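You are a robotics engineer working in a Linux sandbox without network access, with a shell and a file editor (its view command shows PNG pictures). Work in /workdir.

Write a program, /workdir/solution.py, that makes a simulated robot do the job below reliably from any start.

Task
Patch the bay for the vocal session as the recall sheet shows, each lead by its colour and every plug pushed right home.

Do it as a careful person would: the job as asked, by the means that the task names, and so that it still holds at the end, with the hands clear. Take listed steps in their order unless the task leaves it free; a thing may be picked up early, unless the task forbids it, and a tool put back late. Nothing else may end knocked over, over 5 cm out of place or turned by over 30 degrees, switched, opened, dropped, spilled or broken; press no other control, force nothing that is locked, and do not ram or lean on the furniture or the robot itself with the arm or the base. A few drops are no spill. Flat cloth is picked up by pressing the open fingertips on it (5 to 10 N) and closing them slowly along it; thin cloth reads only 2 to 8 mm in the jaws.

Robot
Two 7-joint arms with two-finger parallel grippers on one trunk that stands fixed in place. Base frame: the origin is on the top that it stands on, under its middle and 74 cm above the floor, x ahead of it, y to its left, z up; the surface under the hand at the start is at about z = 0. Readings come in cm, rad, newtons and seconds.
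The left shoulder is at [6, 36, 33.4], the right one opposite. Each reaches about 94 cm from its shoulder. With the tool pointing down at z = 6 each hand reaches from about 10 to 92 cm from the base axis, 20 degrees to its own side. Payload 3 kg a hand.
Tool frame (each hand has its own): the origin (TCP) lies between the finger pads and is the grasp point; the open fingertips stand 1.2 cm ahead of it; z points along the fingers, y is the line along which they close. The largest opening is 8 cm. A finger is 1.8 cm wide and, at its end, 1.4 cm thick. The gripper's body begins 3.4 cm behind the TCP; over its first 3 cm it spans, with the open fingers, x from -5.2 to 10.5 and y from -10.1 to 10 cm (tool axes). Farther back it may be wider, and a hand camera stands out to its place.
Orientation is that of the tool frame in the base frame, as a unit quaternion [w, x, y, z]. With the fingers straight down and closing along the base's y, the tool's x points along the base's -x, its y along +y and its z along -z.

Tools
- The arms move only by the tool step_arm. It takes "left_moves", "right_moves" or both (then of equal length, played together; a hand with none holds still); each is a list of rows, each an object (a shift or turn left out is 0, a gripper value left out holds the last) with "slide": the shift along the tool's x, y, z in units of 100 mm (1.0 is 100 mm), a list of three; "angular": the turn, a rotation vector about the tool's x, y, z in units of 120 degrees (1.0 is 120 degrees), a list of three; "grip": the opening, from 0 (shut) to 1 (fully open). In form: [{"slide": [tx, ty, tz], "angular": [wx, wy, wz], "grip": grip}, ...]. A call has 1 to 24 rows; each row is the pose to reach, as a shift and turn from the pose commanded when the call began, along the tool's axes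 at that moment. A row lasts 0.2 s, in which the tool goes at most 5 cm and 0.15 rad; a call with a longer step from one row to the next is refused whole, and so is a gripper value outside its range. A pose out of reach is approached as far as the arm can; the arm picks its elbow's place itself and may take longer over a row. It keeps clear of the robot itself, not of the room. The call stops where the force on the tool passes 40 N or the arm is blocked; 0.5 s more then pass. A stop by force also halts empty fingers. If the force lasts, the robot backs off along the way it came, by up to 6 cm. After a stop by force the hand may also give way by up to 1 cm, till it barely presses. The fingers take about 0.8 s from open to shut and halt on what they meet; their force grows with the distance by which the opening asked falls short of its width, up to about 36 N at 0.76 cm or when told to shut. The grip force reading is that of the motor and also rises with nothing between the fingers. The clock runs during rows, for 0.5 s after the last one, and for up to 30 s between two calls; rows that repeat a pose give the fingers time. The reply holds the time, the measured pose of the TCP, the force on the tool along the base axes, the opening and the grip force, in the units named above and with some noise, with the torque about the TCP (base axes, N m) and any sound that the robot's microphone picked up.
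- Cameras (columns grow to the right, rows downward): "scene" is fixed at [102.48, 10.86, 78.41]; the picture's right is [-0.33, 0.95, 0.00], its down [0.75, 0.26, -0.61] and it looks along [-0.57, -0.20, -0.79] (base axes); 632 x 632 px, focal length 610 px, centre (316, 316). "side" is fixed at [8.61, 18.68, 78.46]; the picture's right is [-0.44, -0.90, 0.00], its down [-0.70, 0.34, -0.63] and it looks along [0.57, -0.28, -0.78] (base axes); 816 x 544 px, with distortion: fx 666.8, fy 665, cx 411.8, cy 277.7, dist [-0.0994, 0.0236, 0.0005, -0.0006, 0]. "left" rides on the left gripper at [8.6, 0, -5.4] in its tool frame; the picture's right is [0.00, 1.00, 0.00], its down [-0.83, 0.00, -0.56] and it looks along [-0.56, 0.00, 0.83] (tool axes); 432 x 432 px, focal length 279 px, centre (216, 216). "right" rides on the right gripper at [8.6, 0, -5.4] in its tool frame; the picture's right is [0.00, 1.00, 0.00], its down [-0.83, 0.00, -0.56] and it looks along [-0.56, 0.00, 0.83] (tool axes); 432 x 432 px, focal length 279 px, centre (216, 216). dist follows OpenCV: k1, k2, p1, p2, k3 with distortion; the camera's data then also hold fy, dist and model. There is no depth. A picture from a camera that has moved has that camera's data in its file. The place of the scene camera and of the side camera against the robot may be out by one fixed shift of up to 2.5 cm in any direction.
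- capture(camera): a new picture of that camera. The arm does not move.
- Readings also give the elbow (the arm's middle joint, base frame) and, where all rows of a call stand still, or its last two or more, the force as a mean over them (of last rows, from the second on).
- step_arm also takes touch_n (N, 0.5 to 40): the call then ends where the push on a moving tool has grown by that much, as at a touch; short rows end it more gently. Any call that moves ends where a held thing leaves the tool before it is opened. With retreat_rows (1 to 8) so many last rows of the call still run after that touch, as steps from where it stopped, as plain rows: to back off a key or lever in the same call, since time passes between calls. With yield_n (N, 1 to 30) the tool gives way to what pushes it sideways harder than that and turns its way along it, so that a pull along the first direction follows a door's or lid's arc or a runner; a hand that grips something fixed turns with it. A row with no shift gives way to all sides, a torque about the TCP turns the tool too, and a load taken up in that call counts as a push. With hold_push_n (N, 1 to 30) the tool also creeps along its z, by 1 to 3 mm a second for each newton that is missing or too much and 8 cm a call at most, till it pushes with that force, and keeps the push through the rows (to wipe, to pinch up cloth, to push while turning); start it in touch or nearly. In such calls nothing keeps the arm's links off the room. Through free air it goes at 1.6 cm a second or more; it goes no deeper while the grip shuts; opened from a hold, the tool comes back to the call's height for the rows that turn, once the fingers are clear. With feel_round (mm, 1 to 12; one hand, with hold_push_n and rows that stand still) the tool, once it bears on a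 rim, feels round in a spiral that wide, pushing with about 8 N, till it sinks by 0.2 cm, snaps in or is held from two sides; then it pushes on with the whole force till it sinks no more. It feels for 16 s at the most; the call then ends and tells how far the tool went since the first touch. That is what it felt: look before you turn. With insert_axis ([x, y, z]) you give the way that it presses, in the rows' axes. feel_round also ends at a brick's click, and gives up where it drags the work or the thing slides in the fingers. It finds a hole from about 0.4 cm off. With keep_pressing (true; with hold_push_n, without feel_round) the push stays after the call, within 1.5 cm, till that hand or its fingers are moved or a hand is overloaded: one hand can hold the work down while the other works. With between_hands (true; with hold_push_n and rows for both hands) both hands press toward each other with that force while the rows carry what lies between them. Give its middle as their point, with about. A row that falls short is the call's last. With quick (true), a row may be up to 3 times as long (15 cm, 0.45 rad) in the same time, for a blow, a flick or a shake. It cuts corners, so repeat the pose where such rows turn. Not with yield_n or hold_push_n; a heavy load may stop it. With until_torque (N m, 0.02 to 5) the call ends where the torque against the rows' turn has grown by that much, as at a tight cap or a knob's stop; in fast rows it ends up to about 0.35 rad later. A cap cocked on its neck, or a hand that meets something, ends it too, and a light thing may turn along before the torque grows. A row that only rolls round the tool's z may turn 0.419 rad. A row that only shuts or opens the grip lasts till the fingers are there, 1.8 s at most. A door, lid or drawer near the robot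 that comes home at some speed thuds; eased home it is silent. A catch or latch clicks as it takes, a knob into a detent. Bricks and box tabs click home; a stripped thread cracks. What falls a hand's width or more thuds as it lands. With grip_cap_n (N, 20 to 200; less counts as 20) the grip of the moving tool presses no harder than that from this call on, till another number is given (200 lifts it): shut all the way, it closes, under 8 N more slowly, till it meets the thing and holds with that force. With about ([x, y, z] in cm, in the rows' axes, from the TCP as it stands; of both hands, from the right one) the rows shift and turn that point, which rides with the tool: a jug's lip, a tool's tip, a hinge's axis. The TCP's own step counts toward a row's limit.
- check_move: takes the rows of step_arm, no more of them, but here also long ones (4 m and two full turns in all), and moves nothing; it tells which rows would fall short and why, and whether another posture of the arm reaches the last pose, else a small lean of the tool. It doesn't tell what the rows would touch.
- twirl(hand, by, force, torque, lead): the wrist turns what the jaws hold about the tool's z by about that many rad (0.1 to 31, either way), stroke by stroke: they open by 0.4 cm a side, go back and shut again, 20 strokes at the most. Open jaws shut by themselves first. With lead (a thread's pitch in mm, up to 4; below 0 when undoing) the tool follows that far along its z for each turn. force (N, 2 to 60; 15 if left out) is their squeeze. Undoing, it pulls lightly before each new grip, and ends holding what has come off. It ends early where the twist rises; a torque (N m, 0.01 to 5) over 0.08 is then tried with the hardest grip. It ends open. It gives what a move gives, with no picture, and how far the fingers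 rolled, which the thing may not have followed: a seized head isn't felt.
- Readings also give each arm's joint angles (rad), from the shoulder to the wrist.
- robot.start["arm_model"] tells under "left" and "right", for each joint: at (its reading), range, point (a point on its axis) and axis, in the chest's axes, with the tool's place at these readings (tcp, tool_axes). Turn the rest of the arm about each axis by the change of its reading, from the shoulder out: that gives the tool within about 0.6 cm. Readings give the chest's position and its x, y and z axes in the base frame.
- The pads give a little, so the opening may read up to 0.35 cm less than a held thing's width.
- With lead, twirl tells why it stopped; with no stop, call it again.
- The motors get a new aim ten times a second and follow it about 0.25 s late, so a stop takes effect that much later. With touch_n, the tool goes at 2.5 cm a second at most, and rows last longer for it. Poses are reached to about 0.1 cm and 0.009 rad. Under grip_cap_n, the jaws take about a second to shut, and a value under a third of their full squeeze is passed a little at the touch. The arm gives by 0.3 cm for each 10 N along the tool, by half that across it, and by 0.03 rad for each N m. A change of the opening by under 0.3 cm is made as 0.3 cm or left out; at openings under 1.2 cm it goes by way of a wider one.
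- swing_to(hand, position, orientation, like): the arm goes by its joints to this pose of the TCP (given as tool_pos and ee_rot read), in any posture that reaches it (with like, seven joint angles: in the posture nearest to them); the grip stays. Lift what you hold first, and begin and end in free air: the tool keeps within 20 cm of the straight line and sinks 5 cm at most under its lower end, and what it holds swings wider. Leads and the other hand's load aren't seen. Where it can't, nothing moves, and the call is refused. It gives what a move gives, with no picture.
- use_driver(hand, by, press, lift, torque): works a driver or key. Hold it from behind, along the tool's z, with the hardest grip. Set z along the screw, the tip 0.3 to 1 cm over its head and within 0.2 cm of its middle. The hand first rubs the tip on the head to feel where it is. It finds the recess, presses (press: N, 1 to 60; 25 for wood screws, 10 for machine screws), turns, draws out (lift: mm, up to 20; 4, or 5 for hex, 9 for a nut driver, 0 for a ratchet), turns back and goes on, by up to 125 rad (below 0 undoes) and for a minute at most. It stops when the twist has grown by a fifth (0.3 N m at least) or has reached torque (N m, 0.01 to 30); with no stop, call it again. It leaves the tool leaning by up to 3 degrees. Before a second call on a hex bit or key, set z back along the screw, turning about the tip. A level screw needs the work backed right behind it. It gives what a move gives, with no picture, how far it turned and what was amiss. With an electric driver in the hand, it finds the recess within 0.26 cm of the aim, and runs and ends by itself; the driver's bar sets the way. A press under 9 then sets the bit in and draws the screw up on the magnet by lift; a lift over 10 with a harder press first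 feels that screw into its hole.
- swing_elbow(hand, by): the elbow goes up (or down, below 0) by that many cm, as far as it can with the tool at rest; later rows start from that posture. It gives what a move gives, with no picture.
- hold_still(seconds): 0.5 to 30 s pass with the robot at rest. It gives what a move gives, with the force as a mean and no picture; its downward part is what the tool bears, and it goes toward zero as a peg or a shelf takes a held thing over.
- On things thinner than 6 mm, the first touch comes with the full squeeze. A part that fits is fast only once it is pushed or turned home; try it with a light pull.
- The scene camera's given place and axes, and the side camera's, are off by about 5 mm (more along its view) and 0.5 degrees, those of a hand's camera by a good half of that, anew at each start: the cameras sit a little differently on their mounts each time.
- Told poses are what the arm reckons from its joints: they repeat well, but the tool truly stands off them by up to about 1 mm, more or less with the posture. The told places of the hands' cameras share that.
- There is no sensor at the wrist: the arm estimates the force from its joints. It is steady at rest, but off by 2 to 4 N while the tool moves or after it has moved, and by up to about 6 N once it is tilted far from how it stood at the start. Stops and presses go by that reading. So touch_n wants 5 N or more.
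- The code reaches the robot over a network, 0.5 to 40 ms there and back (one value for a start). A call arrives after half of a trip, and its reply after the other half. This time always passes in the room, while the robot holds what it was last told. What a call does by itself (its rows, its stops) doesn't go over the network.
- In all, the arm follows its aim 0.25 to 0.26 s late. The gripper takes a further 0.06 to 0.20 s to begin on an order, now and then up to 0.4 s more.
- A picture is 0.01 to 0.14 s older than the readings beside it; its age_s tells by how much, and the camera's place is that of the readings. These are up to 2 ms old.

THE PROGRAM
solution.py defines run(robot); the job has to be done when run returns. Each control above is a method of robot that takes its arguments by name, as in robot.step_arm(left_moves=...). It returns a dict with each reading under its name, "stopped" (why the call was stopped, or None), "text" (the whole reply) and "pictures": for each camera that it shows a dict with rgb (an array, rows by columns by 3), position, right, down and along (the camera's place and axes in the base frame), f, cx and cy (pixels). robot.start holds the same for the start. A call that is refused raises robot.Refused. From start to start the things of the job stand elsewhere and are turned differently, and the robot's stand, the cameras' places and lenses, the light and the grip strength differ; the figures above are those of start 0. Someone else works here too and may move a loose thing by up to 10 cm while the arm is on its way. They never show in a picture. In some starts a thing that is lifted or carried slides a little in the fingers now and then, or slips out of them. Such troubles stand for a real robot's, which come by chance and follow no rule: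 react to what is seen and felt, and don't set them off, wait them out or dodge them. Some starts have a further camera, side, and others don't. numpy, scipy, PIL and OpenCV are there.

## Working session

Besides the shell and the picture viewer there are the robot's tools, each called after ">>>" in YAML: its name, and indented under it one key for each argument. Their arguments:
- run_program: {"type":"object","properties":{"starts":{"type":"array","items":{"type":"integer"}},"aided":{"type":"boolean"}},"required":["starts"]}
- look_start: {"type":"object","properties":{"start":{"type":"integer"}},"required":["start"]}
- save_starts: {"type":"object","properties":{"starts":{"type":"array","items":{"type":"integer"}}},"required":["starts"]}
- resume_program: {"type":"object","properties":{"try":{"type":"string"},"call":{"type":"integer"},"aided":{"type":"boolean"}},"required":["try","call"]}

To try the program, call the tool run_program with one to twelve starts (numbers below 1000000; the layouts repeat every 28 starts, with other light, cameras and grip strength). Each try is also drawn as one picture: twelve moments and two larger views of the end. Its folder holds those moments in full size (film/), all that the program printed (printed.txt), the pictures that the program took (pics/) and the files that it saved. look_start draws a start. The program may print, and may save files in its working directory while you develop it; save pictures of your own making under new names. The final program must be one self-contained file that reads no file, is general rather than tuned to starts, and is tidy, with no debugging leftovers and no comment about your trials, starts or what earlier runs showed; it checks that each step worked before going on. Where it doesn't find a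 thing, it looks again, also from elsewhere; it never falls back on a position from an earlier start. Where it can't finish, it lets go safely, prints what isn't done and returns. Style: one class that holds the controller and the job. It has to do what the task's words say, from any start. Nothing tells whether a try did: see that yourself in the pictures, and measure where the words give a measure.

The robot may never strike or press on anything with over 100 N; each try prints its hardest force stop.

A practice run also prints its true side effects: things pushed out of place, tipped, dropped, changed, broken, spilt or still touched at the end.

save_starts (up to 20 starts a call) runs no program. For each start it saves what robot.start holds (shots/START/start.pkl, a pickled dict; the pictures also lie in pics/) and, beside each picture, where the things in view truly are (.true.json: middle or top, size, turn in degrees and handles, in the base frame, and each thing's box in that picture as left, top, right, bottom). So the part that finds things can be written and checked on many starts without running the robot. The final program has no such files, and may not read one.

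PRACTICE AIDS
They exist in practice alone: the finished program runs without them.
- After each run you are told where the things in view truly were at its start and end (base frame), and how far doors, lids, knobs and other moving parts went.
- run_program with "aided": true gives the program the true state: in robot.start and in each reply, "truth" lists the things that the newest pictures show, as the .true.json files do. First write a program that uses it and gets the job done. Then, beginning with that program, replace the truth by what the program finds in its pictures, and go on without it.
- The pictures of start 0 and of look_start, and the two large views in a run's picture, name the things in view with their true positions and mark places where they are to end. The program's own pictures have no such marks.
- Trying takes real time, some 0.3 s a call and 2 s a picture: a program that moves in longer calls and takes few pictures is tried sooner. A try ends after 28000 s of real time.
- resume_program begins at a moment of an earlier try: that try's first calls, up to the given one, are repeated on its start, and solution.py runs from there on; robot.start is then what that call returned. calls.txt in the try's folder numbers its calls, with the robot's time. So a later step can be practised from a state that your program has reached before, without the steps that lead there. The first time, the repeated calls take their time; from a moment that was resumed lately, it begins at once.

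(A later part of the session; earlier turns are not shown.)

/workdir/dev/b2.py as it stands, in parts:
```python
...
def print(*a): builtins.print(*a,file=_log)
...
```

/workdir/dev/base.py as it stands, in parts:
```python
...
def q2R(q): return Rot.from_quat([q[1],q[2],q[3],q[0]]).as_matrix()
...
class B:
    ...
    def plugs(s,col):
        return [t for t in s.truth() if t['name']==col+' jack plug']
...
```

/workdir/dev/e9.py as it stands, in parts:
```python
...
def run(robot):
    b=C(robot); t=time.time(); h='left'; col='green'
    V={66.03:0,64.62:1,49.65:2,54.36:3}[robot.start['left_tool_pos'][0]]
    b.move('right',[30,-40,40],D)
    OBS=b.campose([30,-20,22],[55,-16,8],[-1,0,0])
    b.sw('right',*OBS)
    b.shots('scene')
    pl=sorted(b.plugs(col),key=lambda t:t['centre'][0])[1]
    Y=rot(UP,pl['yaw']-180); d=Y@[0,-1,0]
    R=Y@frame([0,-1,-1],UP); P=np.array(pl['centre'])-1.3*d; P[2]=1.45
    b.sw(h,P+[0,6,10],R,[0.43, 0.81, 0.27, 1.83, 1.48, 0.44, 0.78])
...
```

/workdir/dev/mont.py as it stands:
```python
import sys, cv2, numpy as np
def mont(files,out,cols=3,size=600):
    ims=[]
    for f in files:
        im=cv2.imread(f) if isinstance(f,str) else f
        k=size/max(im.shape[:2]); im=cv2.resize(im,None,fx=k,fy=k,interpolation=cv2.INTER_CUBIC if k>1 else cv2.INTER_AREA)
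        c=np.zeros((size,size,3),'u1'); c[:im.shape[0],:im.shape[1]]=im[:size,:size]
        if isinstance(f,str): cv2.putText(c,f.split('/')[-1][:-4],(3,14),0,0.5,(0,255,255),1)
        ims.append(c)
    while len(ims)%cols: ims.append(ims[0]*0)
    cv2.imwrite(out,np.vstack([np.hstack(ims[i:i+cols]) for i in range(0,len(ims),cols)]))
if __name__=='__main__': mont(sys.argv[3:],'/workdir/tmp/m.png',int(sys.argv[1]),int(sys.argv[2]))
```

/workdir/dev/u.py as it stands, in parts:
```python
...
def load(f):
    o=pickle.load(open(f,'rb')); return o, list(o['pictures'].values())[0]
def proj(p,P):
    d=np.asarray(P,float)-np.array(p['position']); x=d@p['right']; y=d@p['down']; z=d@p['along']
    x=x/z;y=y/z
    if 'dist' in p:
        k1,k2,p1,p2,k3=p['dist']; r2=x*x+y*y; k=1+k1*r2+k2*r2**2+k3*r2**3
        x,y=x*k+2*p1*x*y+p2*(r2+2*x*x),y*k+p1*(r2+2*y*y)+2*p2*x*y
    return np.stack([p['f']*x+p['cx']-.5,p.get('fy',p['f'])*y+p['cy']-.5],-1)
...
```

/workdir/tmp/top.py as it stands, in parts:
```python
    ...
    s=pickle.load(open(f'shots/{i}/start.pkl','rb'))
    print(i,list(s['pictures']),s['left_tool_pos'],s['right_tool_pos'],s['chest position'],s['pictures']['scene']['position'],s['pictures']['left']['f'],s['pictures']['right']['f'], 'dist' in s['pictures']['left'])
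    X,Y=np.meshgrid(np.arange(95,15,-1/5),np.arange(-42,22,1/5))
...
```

View /workdir/tmp/m.png

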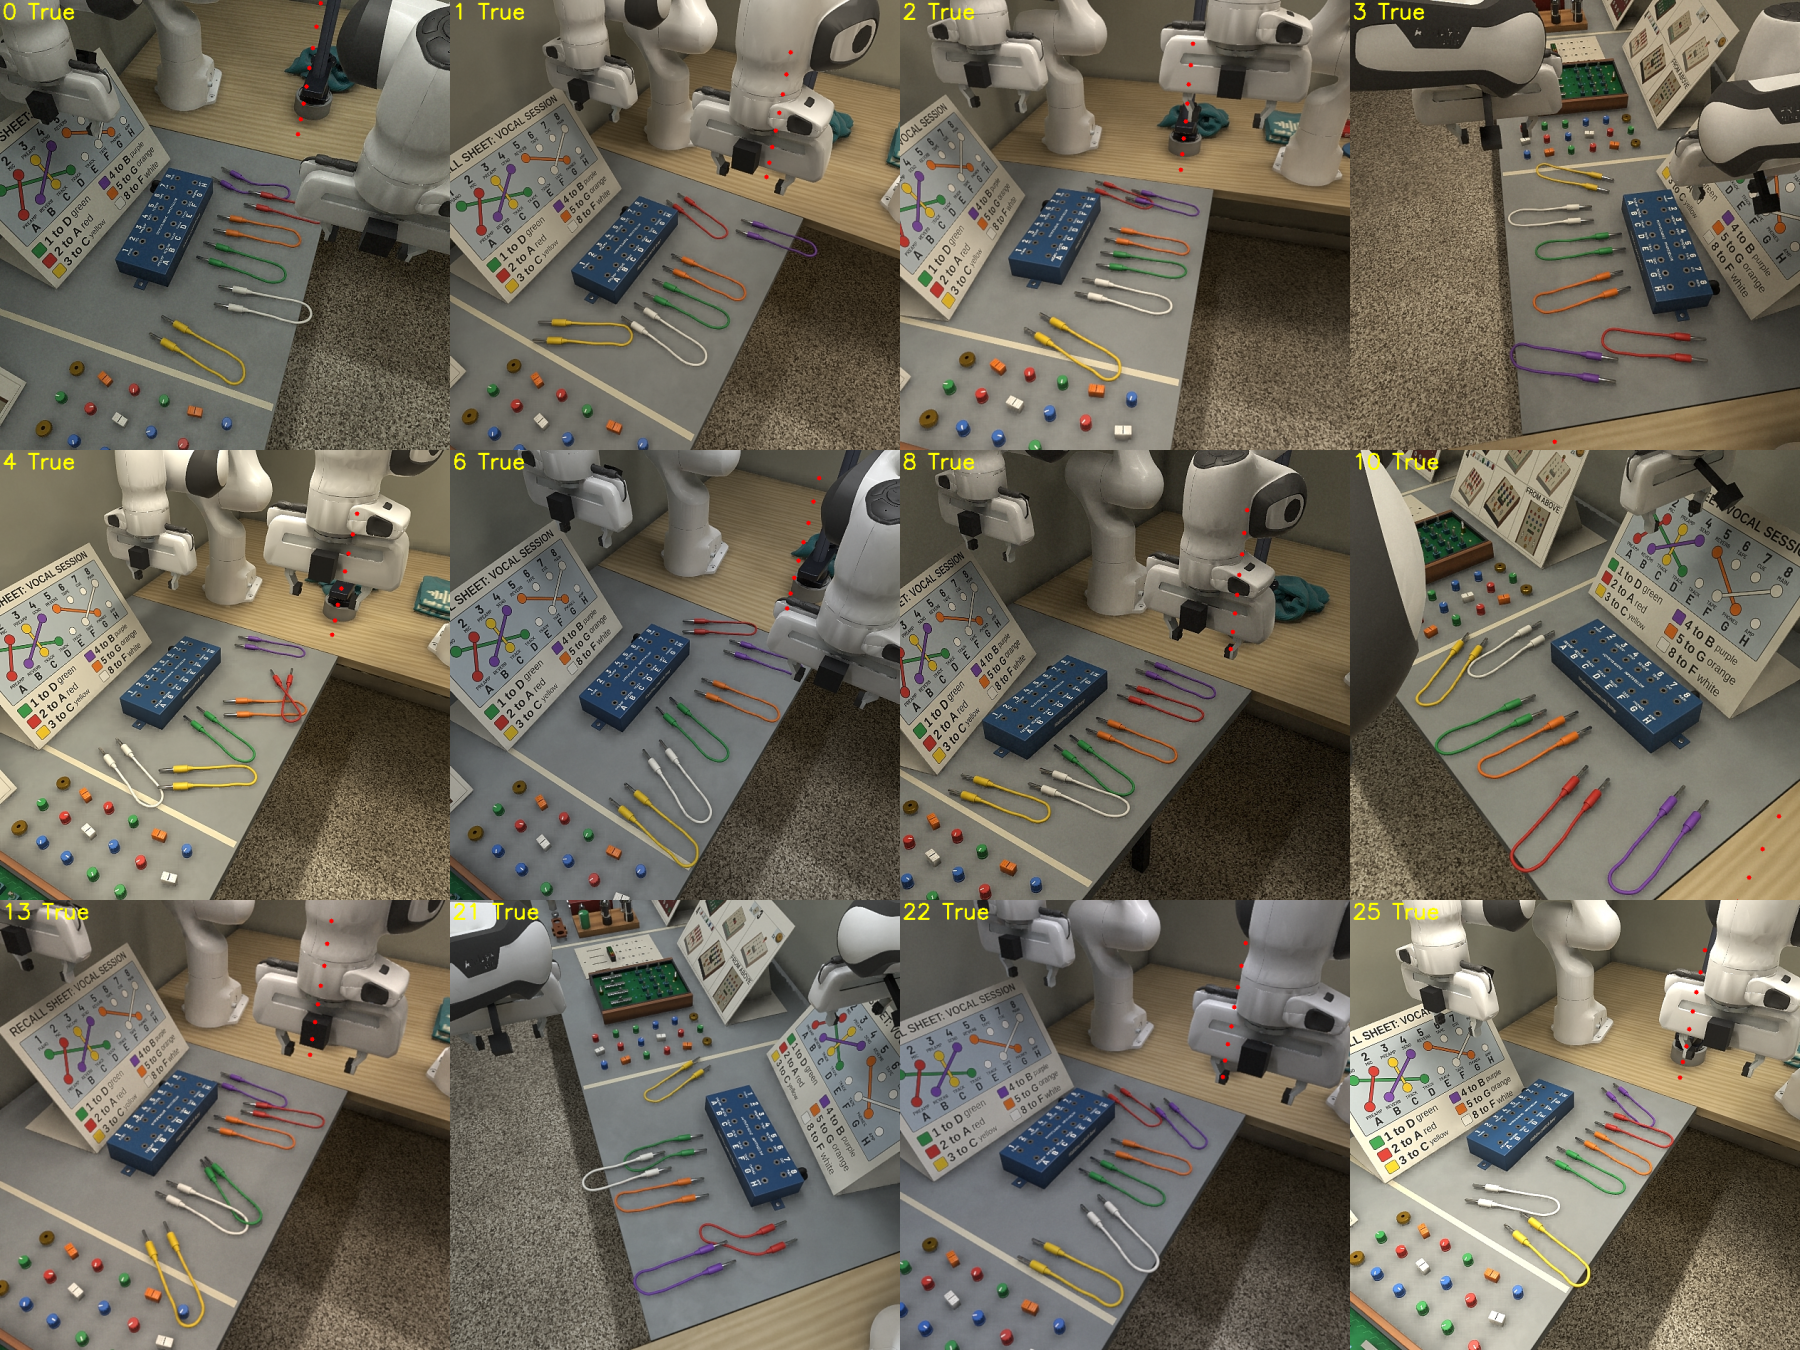

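```bash
cd /workdir/dev; python3 - <<'E'
from u import *
# measure plug dimensions in the tool frame from in-hand pictures
ims=[]
for f in ['011_start84/c002_left','011_start0/c002_left','011_start28/c002_left','011_start56/c002_left']:
    o,p=load(f'../runs/{f}.pkl')
    im=p['rgb'][190:432,166:266,::-1]
    im=cv2.resize(np.clip((im/255.)**.6*255,0,255).astype('u1'),None,fx=4.5,fy=4.5,interpolation=cv2.INTER_CUBIC)
    for r in range(190,432,10): cv2.putText(im,str(r),(0,int((r-190+.5)*4.5)+4),0,.4,(0,255,255)); cv2.line(im,(30,int((r-190+.5)*4.5)),(60,int((r-190+.5)*4.5)),(0,255,255))
    ims.append(im); print(p['f'],p['cx'],p['cy'],p['position'],p['along'],[t for t in o['truth'] if t['name']=='green jack plug'][0])
cv2.imwrite('../tmp/m.png',np.hstack(ims))
for s in list(range(28)):
    o=pickle.load(open(f'../shots/{s}/start.pkl','rb'))
    out=[]
    for h in('left','right'):
        p=o['pictures'][h]; R=q2R(o[h+'_ee_rot']); out+=[round(p['f']),p['rgb'].shape[:2],'dist' in p,(R.T@(p['position']-np.array(o[h+'_tool_pos']))).round(1)]
    if s<6: print(s,out,o['right_tool_pos'],o['left_tool_pos'])
E
```

```text
278.8 216.0 216.0 [53.62 -8.25  8.52] [ 0.   -0.98 -0.19] {'name': 'green jack plug', 'centre': [53.6, -18.9, 9.4], 'size': [1.4, 1.4, 6.8], 'yaw': -1.0, 'tilt': 1, 'foot_top_z': [6.0, 12.8]}
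278.8 216.0 216.0 [53.67 -8.24  8.5 ] [-0.   -0.98 -0.19] {'name': 'green jack plug', 'centre': [53.6, -18.9, 9.5], 'size': [1.4, 1.4, 6.8], 'yaw': 2.0, 'tilt': 0, 'foot_top_z': [6.1, 12.9]}
278.8 216.0 216.0 [53.47 -8.26  8.45] [ 0.   -0.98 -0.19] {'name': 'green jack plug', 'centre': [53.5, -19.0, 9.5], 'size': [1.4, 1.4, 6.8], 'yaw': 2.0, 'tilt': 0, 'foot_top_z': [6.1, 12.9]}
278.8 216.0 216.0 [53.53 -8.31  8.46] [ 0.   -0.98 -0.19] {'name': 'green jack plug', 'centre': [53.5, -19.0, 9.6], 'size': [1.4, 1.4, 6.8], 'yaw': 3.0, 'tilt': 0, 'foot_top_z': [6.2, 13.0]}
0 [279, (432, 432), False, array([ 8.6,  0. , -5.4]), 279, (432, 432), False, array([ 8.6, -0.1, -5.5])] [55.65, -34.9, 29.27] [66.03, 16.36, 31.59]
1 [279, (432, 432), False, array([ 8.6, -0. , -5.4]), 279, (432, 432), False, array([ 8.6, -0.1, -5.6])] [41.08, -34.14, 27.88] [53.82, 5.54, 34.15]
2 [279, (432, 432), False, array([ 8.6,  0.1, -5.4]), 279, (432, 432), False, array([ 8.5,  0.1, -5.6])] [53.4, -29.88, 31.93] [59.19, 11.34, 36.03]
3 [279, (432, 432), False, array([ 8.6, -0. , -5.4]), 279, (432, 432), False, array([ 8.6,  0. , -5.5])] [45.8, -31.03, 25.78] [55.27, 4.1, 33.93]
4 [279, (432, 432), False, array([ 8.7,  0. , -5.4]), 279, (432, 432), False, array([ 8.6,  0.1, -5.6])] [47.95, -31.44, 26.04] [55.49, 7.36, 36.18]
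5 [279, (432, 432), False, array([ 8.7, -0. , -5.4]), 279, (432, 432), False, array([ 8.7,  0. , -5.6])] [55.19, -37.63, 26.58] [58.26, 12.95, 32.83]
```

View /workdir/tmp/m.png

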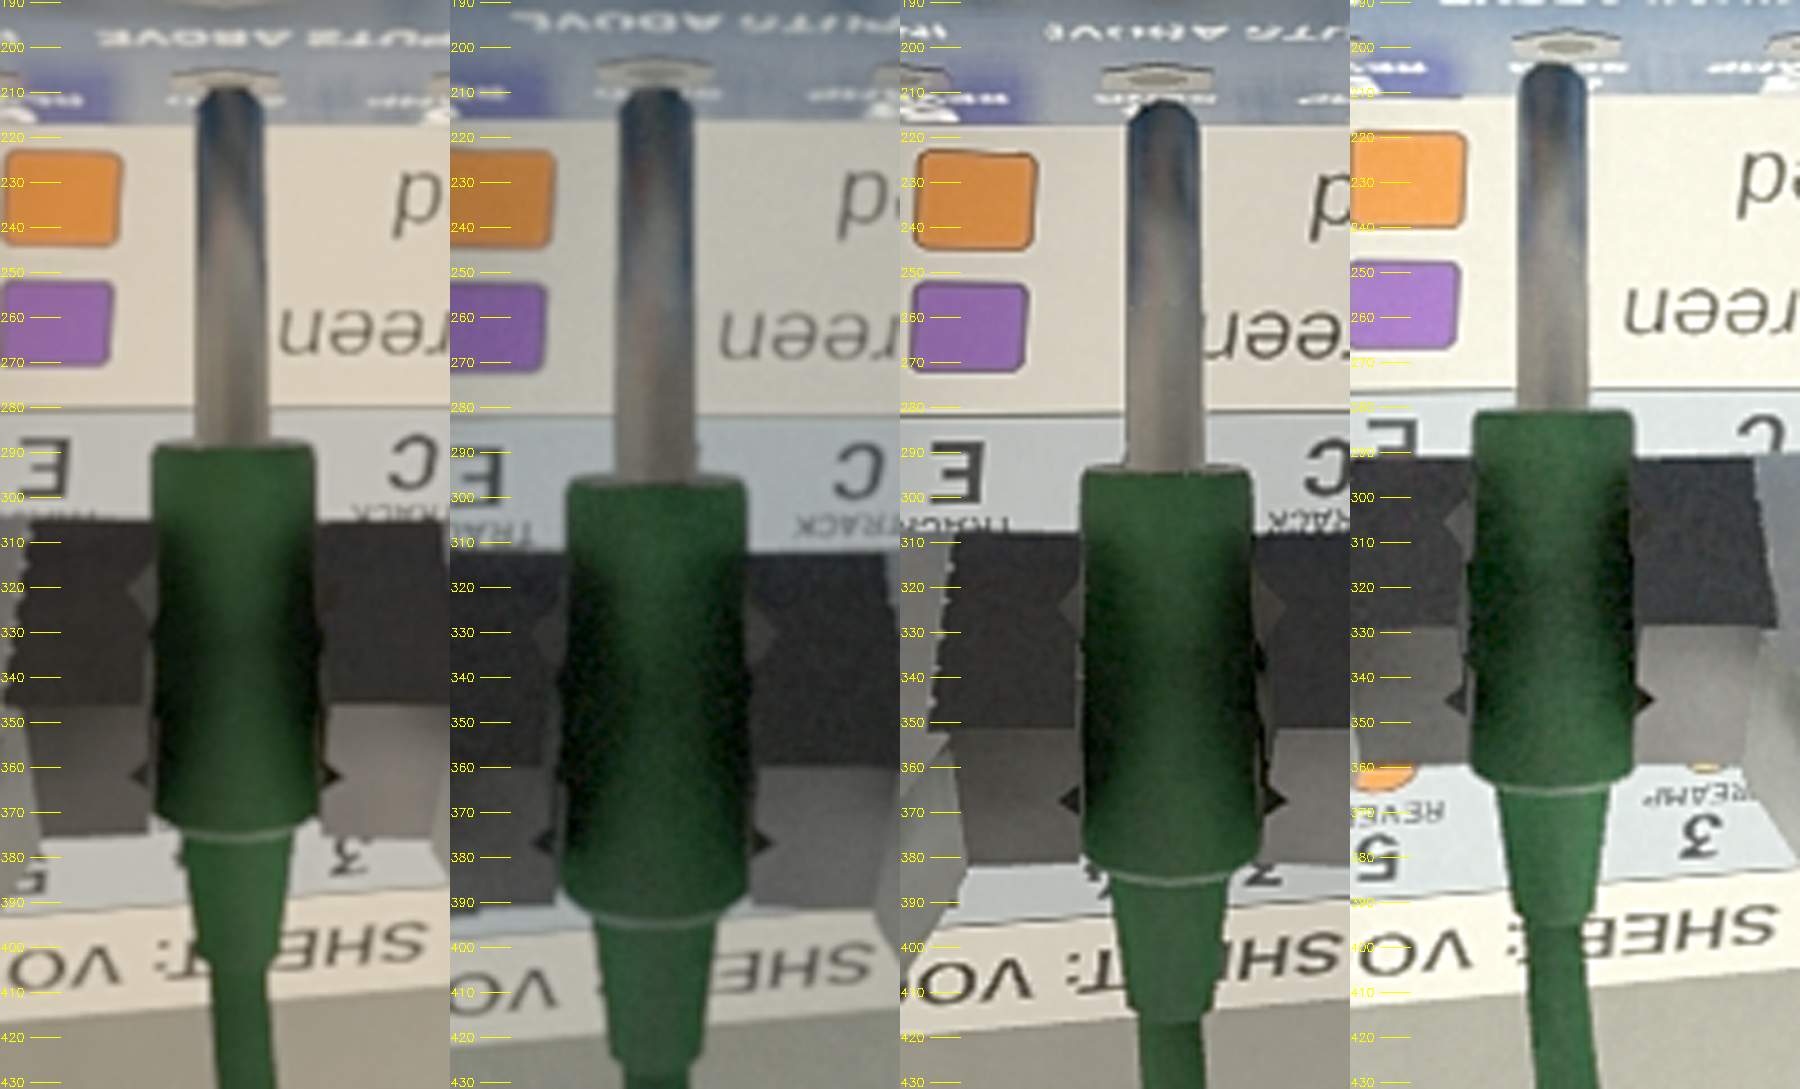

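```bash
mkdir -p /workdir/dev/src; cd /workdir/dev/src; df -h /workdir | tail -1; cat > 00_head.py <<'E'
"""Patches a jack bay as its recall sheet shows.

Lengths are in cm. A pose is a 4x4 matrix. A plug is a 2x3 array: its shoulder (where
the metal shaft meets the barrel) and its axis (from the tip toward the cable).
A socket is (row, column); a heading is in degrees from the bay's front.
"""
import itertools
from types import SimpleNamespace

import cv2
import numpy as np
from numpy.linalg import inv, norm
from scipy.optimize import least_squares
from scipy.spatial.transform import Rotation

HANDS = ("left", "right")
X, Y, Z = np.eye(3)

# The leads: hue (degrees) and its tolerance for each colour, and the plug's profile.
HUES = {"red": (0, 12), "orange": (24, 11), "yellow": (49, 13), "green": (135, 35),
        "purple": (272, 28), "white": None}
SHAFT, BARREL, RELIEF = 3.0, 2.8, 1.0
SHAFT_R, BARREL_R = 0.315, 0.69

# The bay: its frame lies amid the sockets' mouths, with y toward the lettered row.
REAR, FRONT = 0, 1
SOCKETS = np.array([[[(3.5 - column) * 3.1, (row - 0.5) * 4.2, 0] for column in range(8)]
                    for row in (REAR, FRONT)])
BAY_HEIGHT = 5.0
BAY_BOX = np.array([[-13.4, -5.5, -10], [13.4, 5.5, 0]])
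CABLE_BOX = np.array([[-16, -8, -10], [17, 8, 17]])  # where the patched cables arch

# The sheet: its frame lies mid lower edge, with x to the reader's right and y up the page.
DOTS = np.array([[[(column - 3.5) * 4.457, height, 0] for column in range(8)]
                 for height in (21.25, 15.2)])
SHEET_SLOPE = 60
SHEET_BOX = np.array([[-21, 0, -15], [21, 30.5, 0]])

# What the arms keep out of: the mast between them and all beyond the work area.
ROOM_BOXES = np.array([[[-10, -5, 0], [9, 6, 120]], [[-99, -99, 0], [150, -62, 150]],
                       [[100, -99, 0], [150, 15, 35]]])

# The hand as boxes in the tool frame; the finger is the one on +y, shut.
FINGER_BOXES = np.array([[[-0.9, 0, -0.8], [0.9, 1.4, 1.2]], [[-1, 0.3, -1.7], [1, 2.0, -0.8]],
                         [[-1, 0.8, -3.4], [1, 2.6, -1.7]]])
BODY_BOXES = np.array([[[-2.2, -10.1, -7], [2.2, 10.1, -3.4]], [[-3, -10.1, -11], [3, 10.1, -7]],
                       [[-5.2, -1.8, -8.3], [-2, 1.8, -4.7]], [[7.4, -1.6, -6.3], [10.2, 1.6, -4.9]],
                       [[7.4, -1.6, -8.8], [11.3, 1.6, -6.3]], [[2, -1, -10], [8, 1, -7.5]],
                       [[-4.6, -4.6, -22], [4.6, 4.6, -11]]])


def unit(v):
    return v / (norm(v, axis=-1, keepdims=True) + 1e-12)


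def pose(position=(0, 0, 0), axes=np.eye(3)):
    result = np.eye(4)
    result[:3, :3], result[:3, 3] = axes, position
    return result


def turn(axis, degrees):
    return pose(axes=Rotation.from_rotvec(axis * np.radians(degrees)).as_matrix())


def frame(position, z, x):
    """The pose with this z axis, and its x axis as near to the given one as can be."""
    y = unit(np.cross(z, x))
    return pose(position, np.stack([np.cross(y, unit(z)), y, unit(z)], axis=1))


def transform(poses, points):
    """Points moved by one pose, or a list of points moved by each of many poses."""
    if poses.ndim == 2:
        return points @ poses[:3, :3].T + poses[:3, 3]
    return points @ poses[:, :3, :3].transpose(0, 2, 1) + poses[:, None, :3, 3]


def moved(by, plug):
    return np.array([transform(by, plug[0]), by[:3, :3] @ plug[1]])


def middle(plug):
    """The middle of a plug's barrel."""
    return plug[0] + BARREL / 2 * plug[1]


def rotation_vector(poses):
    return Rotation.from_matrix(poses[..., :3, :3]).as_rotvec()


def lattice(*axes):
    return np.stack(np.meshgrid(*axes, indexing="ij"), axis=-1).reshape(-1, len(axes))


def ramp(value, low, high):
    return np.clip((value - low) / (high - low), 0, 1)


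def box_gap(points, box):
    """Distance of points from a box; below zero inside it."""
    out = np.maximum(box[0] - points, points - box[1])
    return norm(np.maximum(out, 0), axis=-1) + np.minimum(out.max(axis=-1), 0)


def hand_boxes(opening):
    finger = FINGER_BOXES + opening / 2 * Y
    return np.concatenate([finger, np.sort(finger * [1, -1, 1], axis=1), BODY_BOXES])


def box_points(box, spacing):
    return lattice(*(np.linspace(low, high, 3 + int((high - low) / spacing)) for low, high in box.T))


def project(view, points):
    local = transform(inv(view.camera), points)
    return view.focal * local[..., :2] / np.maximum(local[..., 2:], 1e-3) + view.centre


def sample(image, pixels):
    """The image's values at these pixels; zero outside it."""
    flat = np.clip(pixels.reshape(-1, 2), -9, 9999).astype(np.float32)
    padded = np.pad(flat, ((0, -len(flat) % 1024), (0, 0))).reshape(-1, 1024, 2)
    values = cv2.remap(image.astype(np.float32, copy=False), padded, None, cv2.INTER_LINEAR)
    return values.reshape(-1, *image.shape[2:])[:len(flat)].reshape(pixels.shape[:-1] + image.shape[2:])


def blur(image, sigma):
    return cv2.GaussianBlur(image.astype(np.float32), (0, 0), sigma)


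def disc(radius):
    return cv2.getStructuringElement(cv2.MORPH_ELLIPSE, (2 * int(radius) + 1,) * 2)


def pixels_per_cm(view, point):
    return view.focal / max(transform(inv(view.camera), point)[2], 8)


def colour_map(view, colour, scale):
    """How much each pixel looks like a lead of this colour (0 to 1), at scale pixels per cm."""
    hue, saturation, value = cv2.split(cv2.cvtColor(blur(view.rgb, 0.7), cv2.COLOR_RGB2HSV))
    if HUES[colour]:
        centre, tolerance = HUES[colour]
        off = abs((hue - centre + 180) % 360 - 180) / tolerance
        return ramp(off, 1.15, 0.75) * ramp(saturation, 0.22, 0.48) * ramp(value, 0.05, 0.12)
    light = np.log(blur(view.raw.min(axis=2), 0.7) + 10)
    above = cv2.morphologyEx(light, cv2.MORPH_TOPHAT, disc(1.3 * scale))
    peak = np.maximum(cv2.dilate(above, disc(0.7 * scale)), 0.16)
    burnt_out = ramp(view.raw.min(axis=2), 215, 240)
    return ramp(above / peak, 0.2, 0.7) * np.maximum(ramp(saturation, 0.32, 0.22), burnt_out)


def outline_table():
    """Samples of a plug's outline: along, sideways, end (0 on a side), is metal."""
    rows = [(-SHAFT + SHAFT_R, 0, -1, 1)] * 4
    for side in (-1, 1):
        rows += [(t, side * SHAFT_R, 0, 1) for t in np.linspace(-2.4, -0.4, 6)]
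        rows += [(t, side * BARREL_R, 0, 0) for t in np.linspace(0.25, BARREL - 0.25, 8)]
        rows += [(BARREL + t, side * (0.45 - 0.13 * t), 0, 0) for t in (0.45, 0.65, 0.85)]
        rows += [(0, side * a, -1, 0) for a in (0.1, 0.25, 0.4, 0.52)]
        rows += [(BARREL, side * a, 1, 0) for a in (0.52, 0.58)]
    return np.array(rows).T


ALONG, SIDEWAYS, END, METAL = outline_table()


def outline(plugs, eye):
    """Points on each plug's outline as seen from the eye, and their outward normals."""
    shoulder, axis = plugs[:, None, 0], plugs[:, None, 1]
    spine = shoulder + ALONG[:, None] * axis
    sight = unit(spine - eye)
    slant = (sight * axis).sum(axis=-1, keepdims=True)
    across = unit(np.cross(axis, shoulder - eye))
    normals = np.where(END[:, None] == 0, np.sign(SIDEWAYS)[:, None] * across,
                       END[:, None] * unit(axis - slant * sight))
    rim = -END * (1 - METAL) * np.sqrt(np.maximum(BARREL_R ** 2 - SIDEWAYS ** 2, 0))
    points = (spine + SIDEWAYS[:, None] * across + np.sign(slant) * rim[:, None] * np.cross(across, axis)
              + (SHAFT_R * METAL * abs(END))[:, None] * normals)
    return points, normals


def grip(slant, reach):
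    """The tool's pose in the frame of a plug (z to its tip) that the pads hold at this slant."""
    angle = np.radians(slant)
    offset = 1.2 * np.sin(angle) + 0.9 * np.cos(angle) - BARREL_R
    return pose([offset, 0, -reach]) @ turn(Y, -slant)


class PatchJob:
    """The controller of both arms and the job; a step that fails raises RuntimeError."""

    def __init__(self, robot):
        self.robot = robot
        self.readings = dict(robot.start)
        self.random = np.random.default_rng(0)
        self.arms = {hand: self.arm_model(hand) for hand in HANDS}
        self.aim = {hand: self.tool(hand) for hand in HANDS}
        self.grey = {name: np.full(3, 128.0) for name in robot.start["pictures"]}
        self.correction = {name: np.eye(4) for name in robot.start["pictures"]}
        self.mount = {hand: pose([8.6, 0, -5.4]) @ turn(Y, -34.2) @ turn(Z, 90) for hand in HANDS}
        self.parked = set()
        self.bay = None
        self.bay_for = {}  # the bay's pose as each arm reckons it
        self.sheet = None
        self.patch = {}  # colour: (rear socket, front socket)
        self.proud = {}  # socket: how far its plug stands out of it
        self.loose = {colour: [] for colour in HUES}  # plugs last seen out of the sockets

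E
cat > 10_motion.py <<'E'
    # ---------------------------------------------------------------- kinematics

    def arm_model(self, hand):
        model = self.robot.start["arm_model"][hand]
        chest = pose(self.readings["chest position"], np.transpose(self.readings["chest axes"]))
        low, high = np.transpose(model["range"])
        return SimpleNamespace(at=np.array(model["at"]), low=low, high=high,
                               points=transform(chest, np.array(model["point"])),
                               axes=unit(np.array(model["axis"]) @ chest[:3, :3].T),
                               tool=chest @ pose(model["tcp"], np.transpose(model["tool_axes"])))

    def forward(self, hand, angles):
        """Tool poses, joint places and joint axes for rows of joint angles."""
        arm = self.arms[hand]
        link = np.tile(np.eye(4), (len(angles), 1, 1))
        step = link.copy()
        places, axes = [], []
        for point, axis, change in zip(arm.points, arm.axes, (angles - arm.at).T):
            places.append(link[:, :3, :3] @ point + link[:, :3, 3])
            axes.append(link[:, :3, :3] @ axis)
            step[:, :3, :3] = Rotation.from_rotvec(change[:, None] * axis).as_matrix()
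            step[:, :3, 3] = point - step[:, :3, :3] @ point
            link = link @ step
        return link @ arm.tool, np.stack(places, axis=1), np.stack(axes, axis=1)

    def postures(self, hand, tools, seeds=None):
        """Joint angles for each tool pose and how awkward they are (inf: out of reach)."""
        arm = self.arms[hand]
        centre, half = (arm.low + arm.high) / 2, (arm.high - arm.low) / 2
        angles = np.zeros((len(tools), 7)) + (arm.at if seeds is None else seeds)
        for k in range(45):
            now, places, axes = self.forward(hand, angles)
            error = np.hstack([(tools - now)[:, :3, 3] / 30, rotation_vector(tools @ inv(now))])
            jacobian = np.concatenate([np.cross(axes, now[:, None, :3, 3] - places) / 30, axes], axis=2)
            used = (angles - centre) / half
            ease = -0.1 * (used + 6 * used ** 5) * (10 <= k < 37)
            wanted = error - np.einsum("nj,nji->ni", ease, jacobian)
            gram = jacobian.transpose(0, 2, 1) @ jacobian + 2e-3 * np.eye(6)
            change = ease + (jacobian @ np.linalg.solve(gram, wanted[..., None]))[..., 0]
            angles += change / np.maximum(abs(change).max(axis=1, keepdims=True) / 0.5, 1)
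            if seeds is None and k < 10:
                angles[:, :6] = np.clip(angles, arm.low, arm.high)[:, :6]
                angles[:, 6] = (angles[:, 6] - centre[6] + np.pi) % (2 * np.pi) + centre[6] - np.pi
            else:
                angles = np.clip(angles, arm.low, arm.high)
        margin = (half - abs(angles - centre)).min(axis=1)
        length = norm(arm.points[3] - arm.points[0]) + norm(arm.points[5] - arm.points[3])
        slack = length - norm(places[:, 5] - places[:, 0], axis=1)
        gap = self.arm_gap(hand, places)
        cost = 3 * (ramp(margin, 0.7, 0) ** 2 + ramp(slack, 7, 0) ** 2 + ramp(gap, 5, 0) ** 2)
        usable = (norm(error, axis=1) < 3e-3) & (margin > 0.08) & (slack > 1.2) & (gap > 0.5)
        return angles, np.where(usable, cost, np.inf)

    # ---------------------------------------------------------------- clearances

    def room_gap(self, points, bay_box=BAY_BOX):
        """Distance of points from the table, the bay, the sheet and the rest of the room."""
        gaps = [points[..., 2]] + [box_gap(points, box) for box in ROOM_BOXES]
        for place, box in ((self.bay, bay_box), (self.sheet, SHEET_BOX)):
            if place is not None:
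                gaps.append(box_gap(transform(inv(place), points), box))
        return np.min(gaps, axis=0)

    def hand_gap(self, tools, opening, bay_box=BAY_BOX):
        points = np.concatenate([box_points(box, 3) for box in hand_boxes(opening)])
        return self.room_gap(transform(tools, points), bay_box).min(axis=1)

    def arm_gap(self, hand, places):
        """Clearance of an arm's links from the room and from the other arm."""
        def spine(joints):
            ends = joints[:, [2, 3, 5, 6]]
            return np.concatenate([ends[:, :-1] + t * np.diff(ends, axis=1) for t in np.linspace(0, 1, 6)], axis=1)

        other = HANDS[hand == "left"]
        tool, joints, _ = self.forward(other, self.joints(other)[None])
        theirs = np.concatenate([spine(joints), transform(tool, lattice([0, 6], [-6, 0, 6], [-6]))], axis=1)[0]
        mine = spine(places)
        between = norm(mine[:, :, None] - theirs, axis=-1).min(axis=(1, 2))
        return np.minimum(self.room_gap(mine).min(axis=1) - 7, between - 15)

    @staticmethod
    def ball_gaps(tools, opening, balls):
        """Distance of each ball (x, y, z, radius) from the hand at each tool pose."""
        local = transform(inv(tools), balls[:, :3])
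        return np.min([box_gap(local, box) for box in hand_boxes(opening)], axis=0) - balls[:, 3]

    # ---------------------------------------------------------------- motion

    def call(self, control, **arguments):
        """Uses a control of the robot and tells why it stopped early, if it did."""
        try:
            reply = getattr(self.robot, control)(**arguments)
        except self.robot.Refused as refusal:
            raise RuntimeError(f"{control} was refused: {refusal}") from None
        self.readings.update(reply)
        return reply["stopped"]

    def tool(self, hand):
        w, x, y, z = self.readings[hand + "_ee_rot"]
        return pose(self.readings[hand + "_tool_pos"], Rotation.from_quat([x, y, z, w]).as_matrix())

    def joints(self, hand):
        return np.array(self.readings[hand + "_joint angles"])

    def opening(self, hand):
        return self.readings[hand + "_gripper_width"]

    def move(self, hand, *goals, opening=None, pace=3.5, **options):
        """Moves the tool straight through the goals and tells why it stopped early, if it did."""
        path, last = [], self.aim[hand]
        for goal in goals:
            change = inv(last) @ goal
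            spin = rotation_vector(change)
            steps = 1 + int(max(norm(change[:3, 3]) / pace, norm(spin) / 0.14))
            path += [last @ pose(t * change[:3, 3], Rotation.from_rotvec(t * spin).as_matrix())
                     for t in np.arange(1, steps + 1) / steps]
            last = goal
        self.parked.discard(hand)
        for first in range(0, len(path), 24):
            part = np.array(path[first:first + 24])
            rows = [{"slide": (change[:3, 3] / 10).tolist(),
                     "angular": (np.degrees(rotation_vector(change)) / 120).tolist(),
                     **({} if opening is None else {"grip": opening / 8})}
                    for change in inv(self.aim[hand]) @ part]
            stopped = self.call("step_arm", **{hand + "_moves": rows}, **options)
            if not stopped and norm((self.tool(hand) - part[-1])[:3, 3]) > 2:
                stopped = "the arm fell short"
            self.aim[hand] = self.tool(hand) if stopped or "hold_push_n" in options else part[-1]
            if stopped:
                return stopped
        return None

    def move_freely(self, hand, *goals, **options):
        stopped = self.move(hand, *goals, **options)
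        if stopped:
            raise RuntimeError(stopped)

    def shifted(self, hand, by):
        return pose(by) @ self.aim[hand]

    def set_fingers(self, hand, opening):
        self.move(hand, self.aim[hand], opening=opening)

    def way_gaps(self, hand, start, end):
        """Clearances along the way from one posture to another, the cables' arches included."""
        tools, places, _ = self.forward(hand, np.linspace(start, end, 16))
        hand_gap = self.hand_gap(tools, 8, CABLE_BOX if self.proud else BAY_BOX)
        return np.minimum(hand_gap, self.arm_gap(hand, places) + 2)

    def route(self, hand, goal):
        """The postures to swing through so as to reach the goal posture through free air."""
        start = self.joints(hand)
        direct = self.way_gaps(hand, start, goal)
        needed = np.minimum(3.5, [direct[0] - 0.3 + np.arange(16), direct[-1] - 0.3 + np.arange(16)[::-1]])
        if (direct >= needed.min(axis=0)).all():
            return [goal]
        seeds = start + self.random.random((60, 1)) * (goal - start)
        shifts = self.random.uniform([-15, -5, 0], [10, 20, 30], (60, 3))
        tools = np.array([pose(by) for by in shifts]) @ self.forward(hand, seeds)[0]
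        vias, costs = self.postures(hand, tools, seeds)
        costs += abs(vias - start).sum(axis=1) + abs(vias - goal).sum(axis=1)
        for via in vias[np.argsort(costs)[:np.isfinite(costs).sum()]]:
            if (np.array([self.way_gaps(hand, start, via), self.way_gaps(hand, via, goal)]) >= needed).all():
                return [via, goal]
        raise RuntimeError("no free way for the arm")

    def swing(self, hand, goal):
        for angles in self.route(hand, goal):
            tool = self.forward(hand, angles[None])[0][0]
            x, y, z, w = Rotation.from_matrix(tool[:3, :3]).as_quat().tolist()
            self.parked.discard(hand)
            stopped = self.call("swing_to", hand=hand, position=tool[:3, 3].tolist(),
                                orientation=[w, x, y, z], like=angles.tolist())
            self.aim[hand] = self.tool(hand) if stopped else frame(tool[:3, 3], tool[:3, 2], tool[:3, 0])
            if stopped:
                raise RuntimeError(stopped)

    def park(self, hand):
        """Takes the hand out of the way, high in front of its own shoulder."""
        if hand not in self.parked:
            tool = frame(self.arms[hand].points[0] * [1, 1.15, 1] + [28, 0, 10], -Z, -X)
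            self.swing(hand, self.postures(hand, tool[None])[0][0])
            self.parked.add(hand)

    def travel(self, hand, goal):
        """Takes an empty hand to a posture, with the other hand out of the way."""
        self.park(HANDS[hand == "left"])
        self.swing(hand, goal)

E
```

```text
/dev/vda        252G  2.0G   80G   3% /
```

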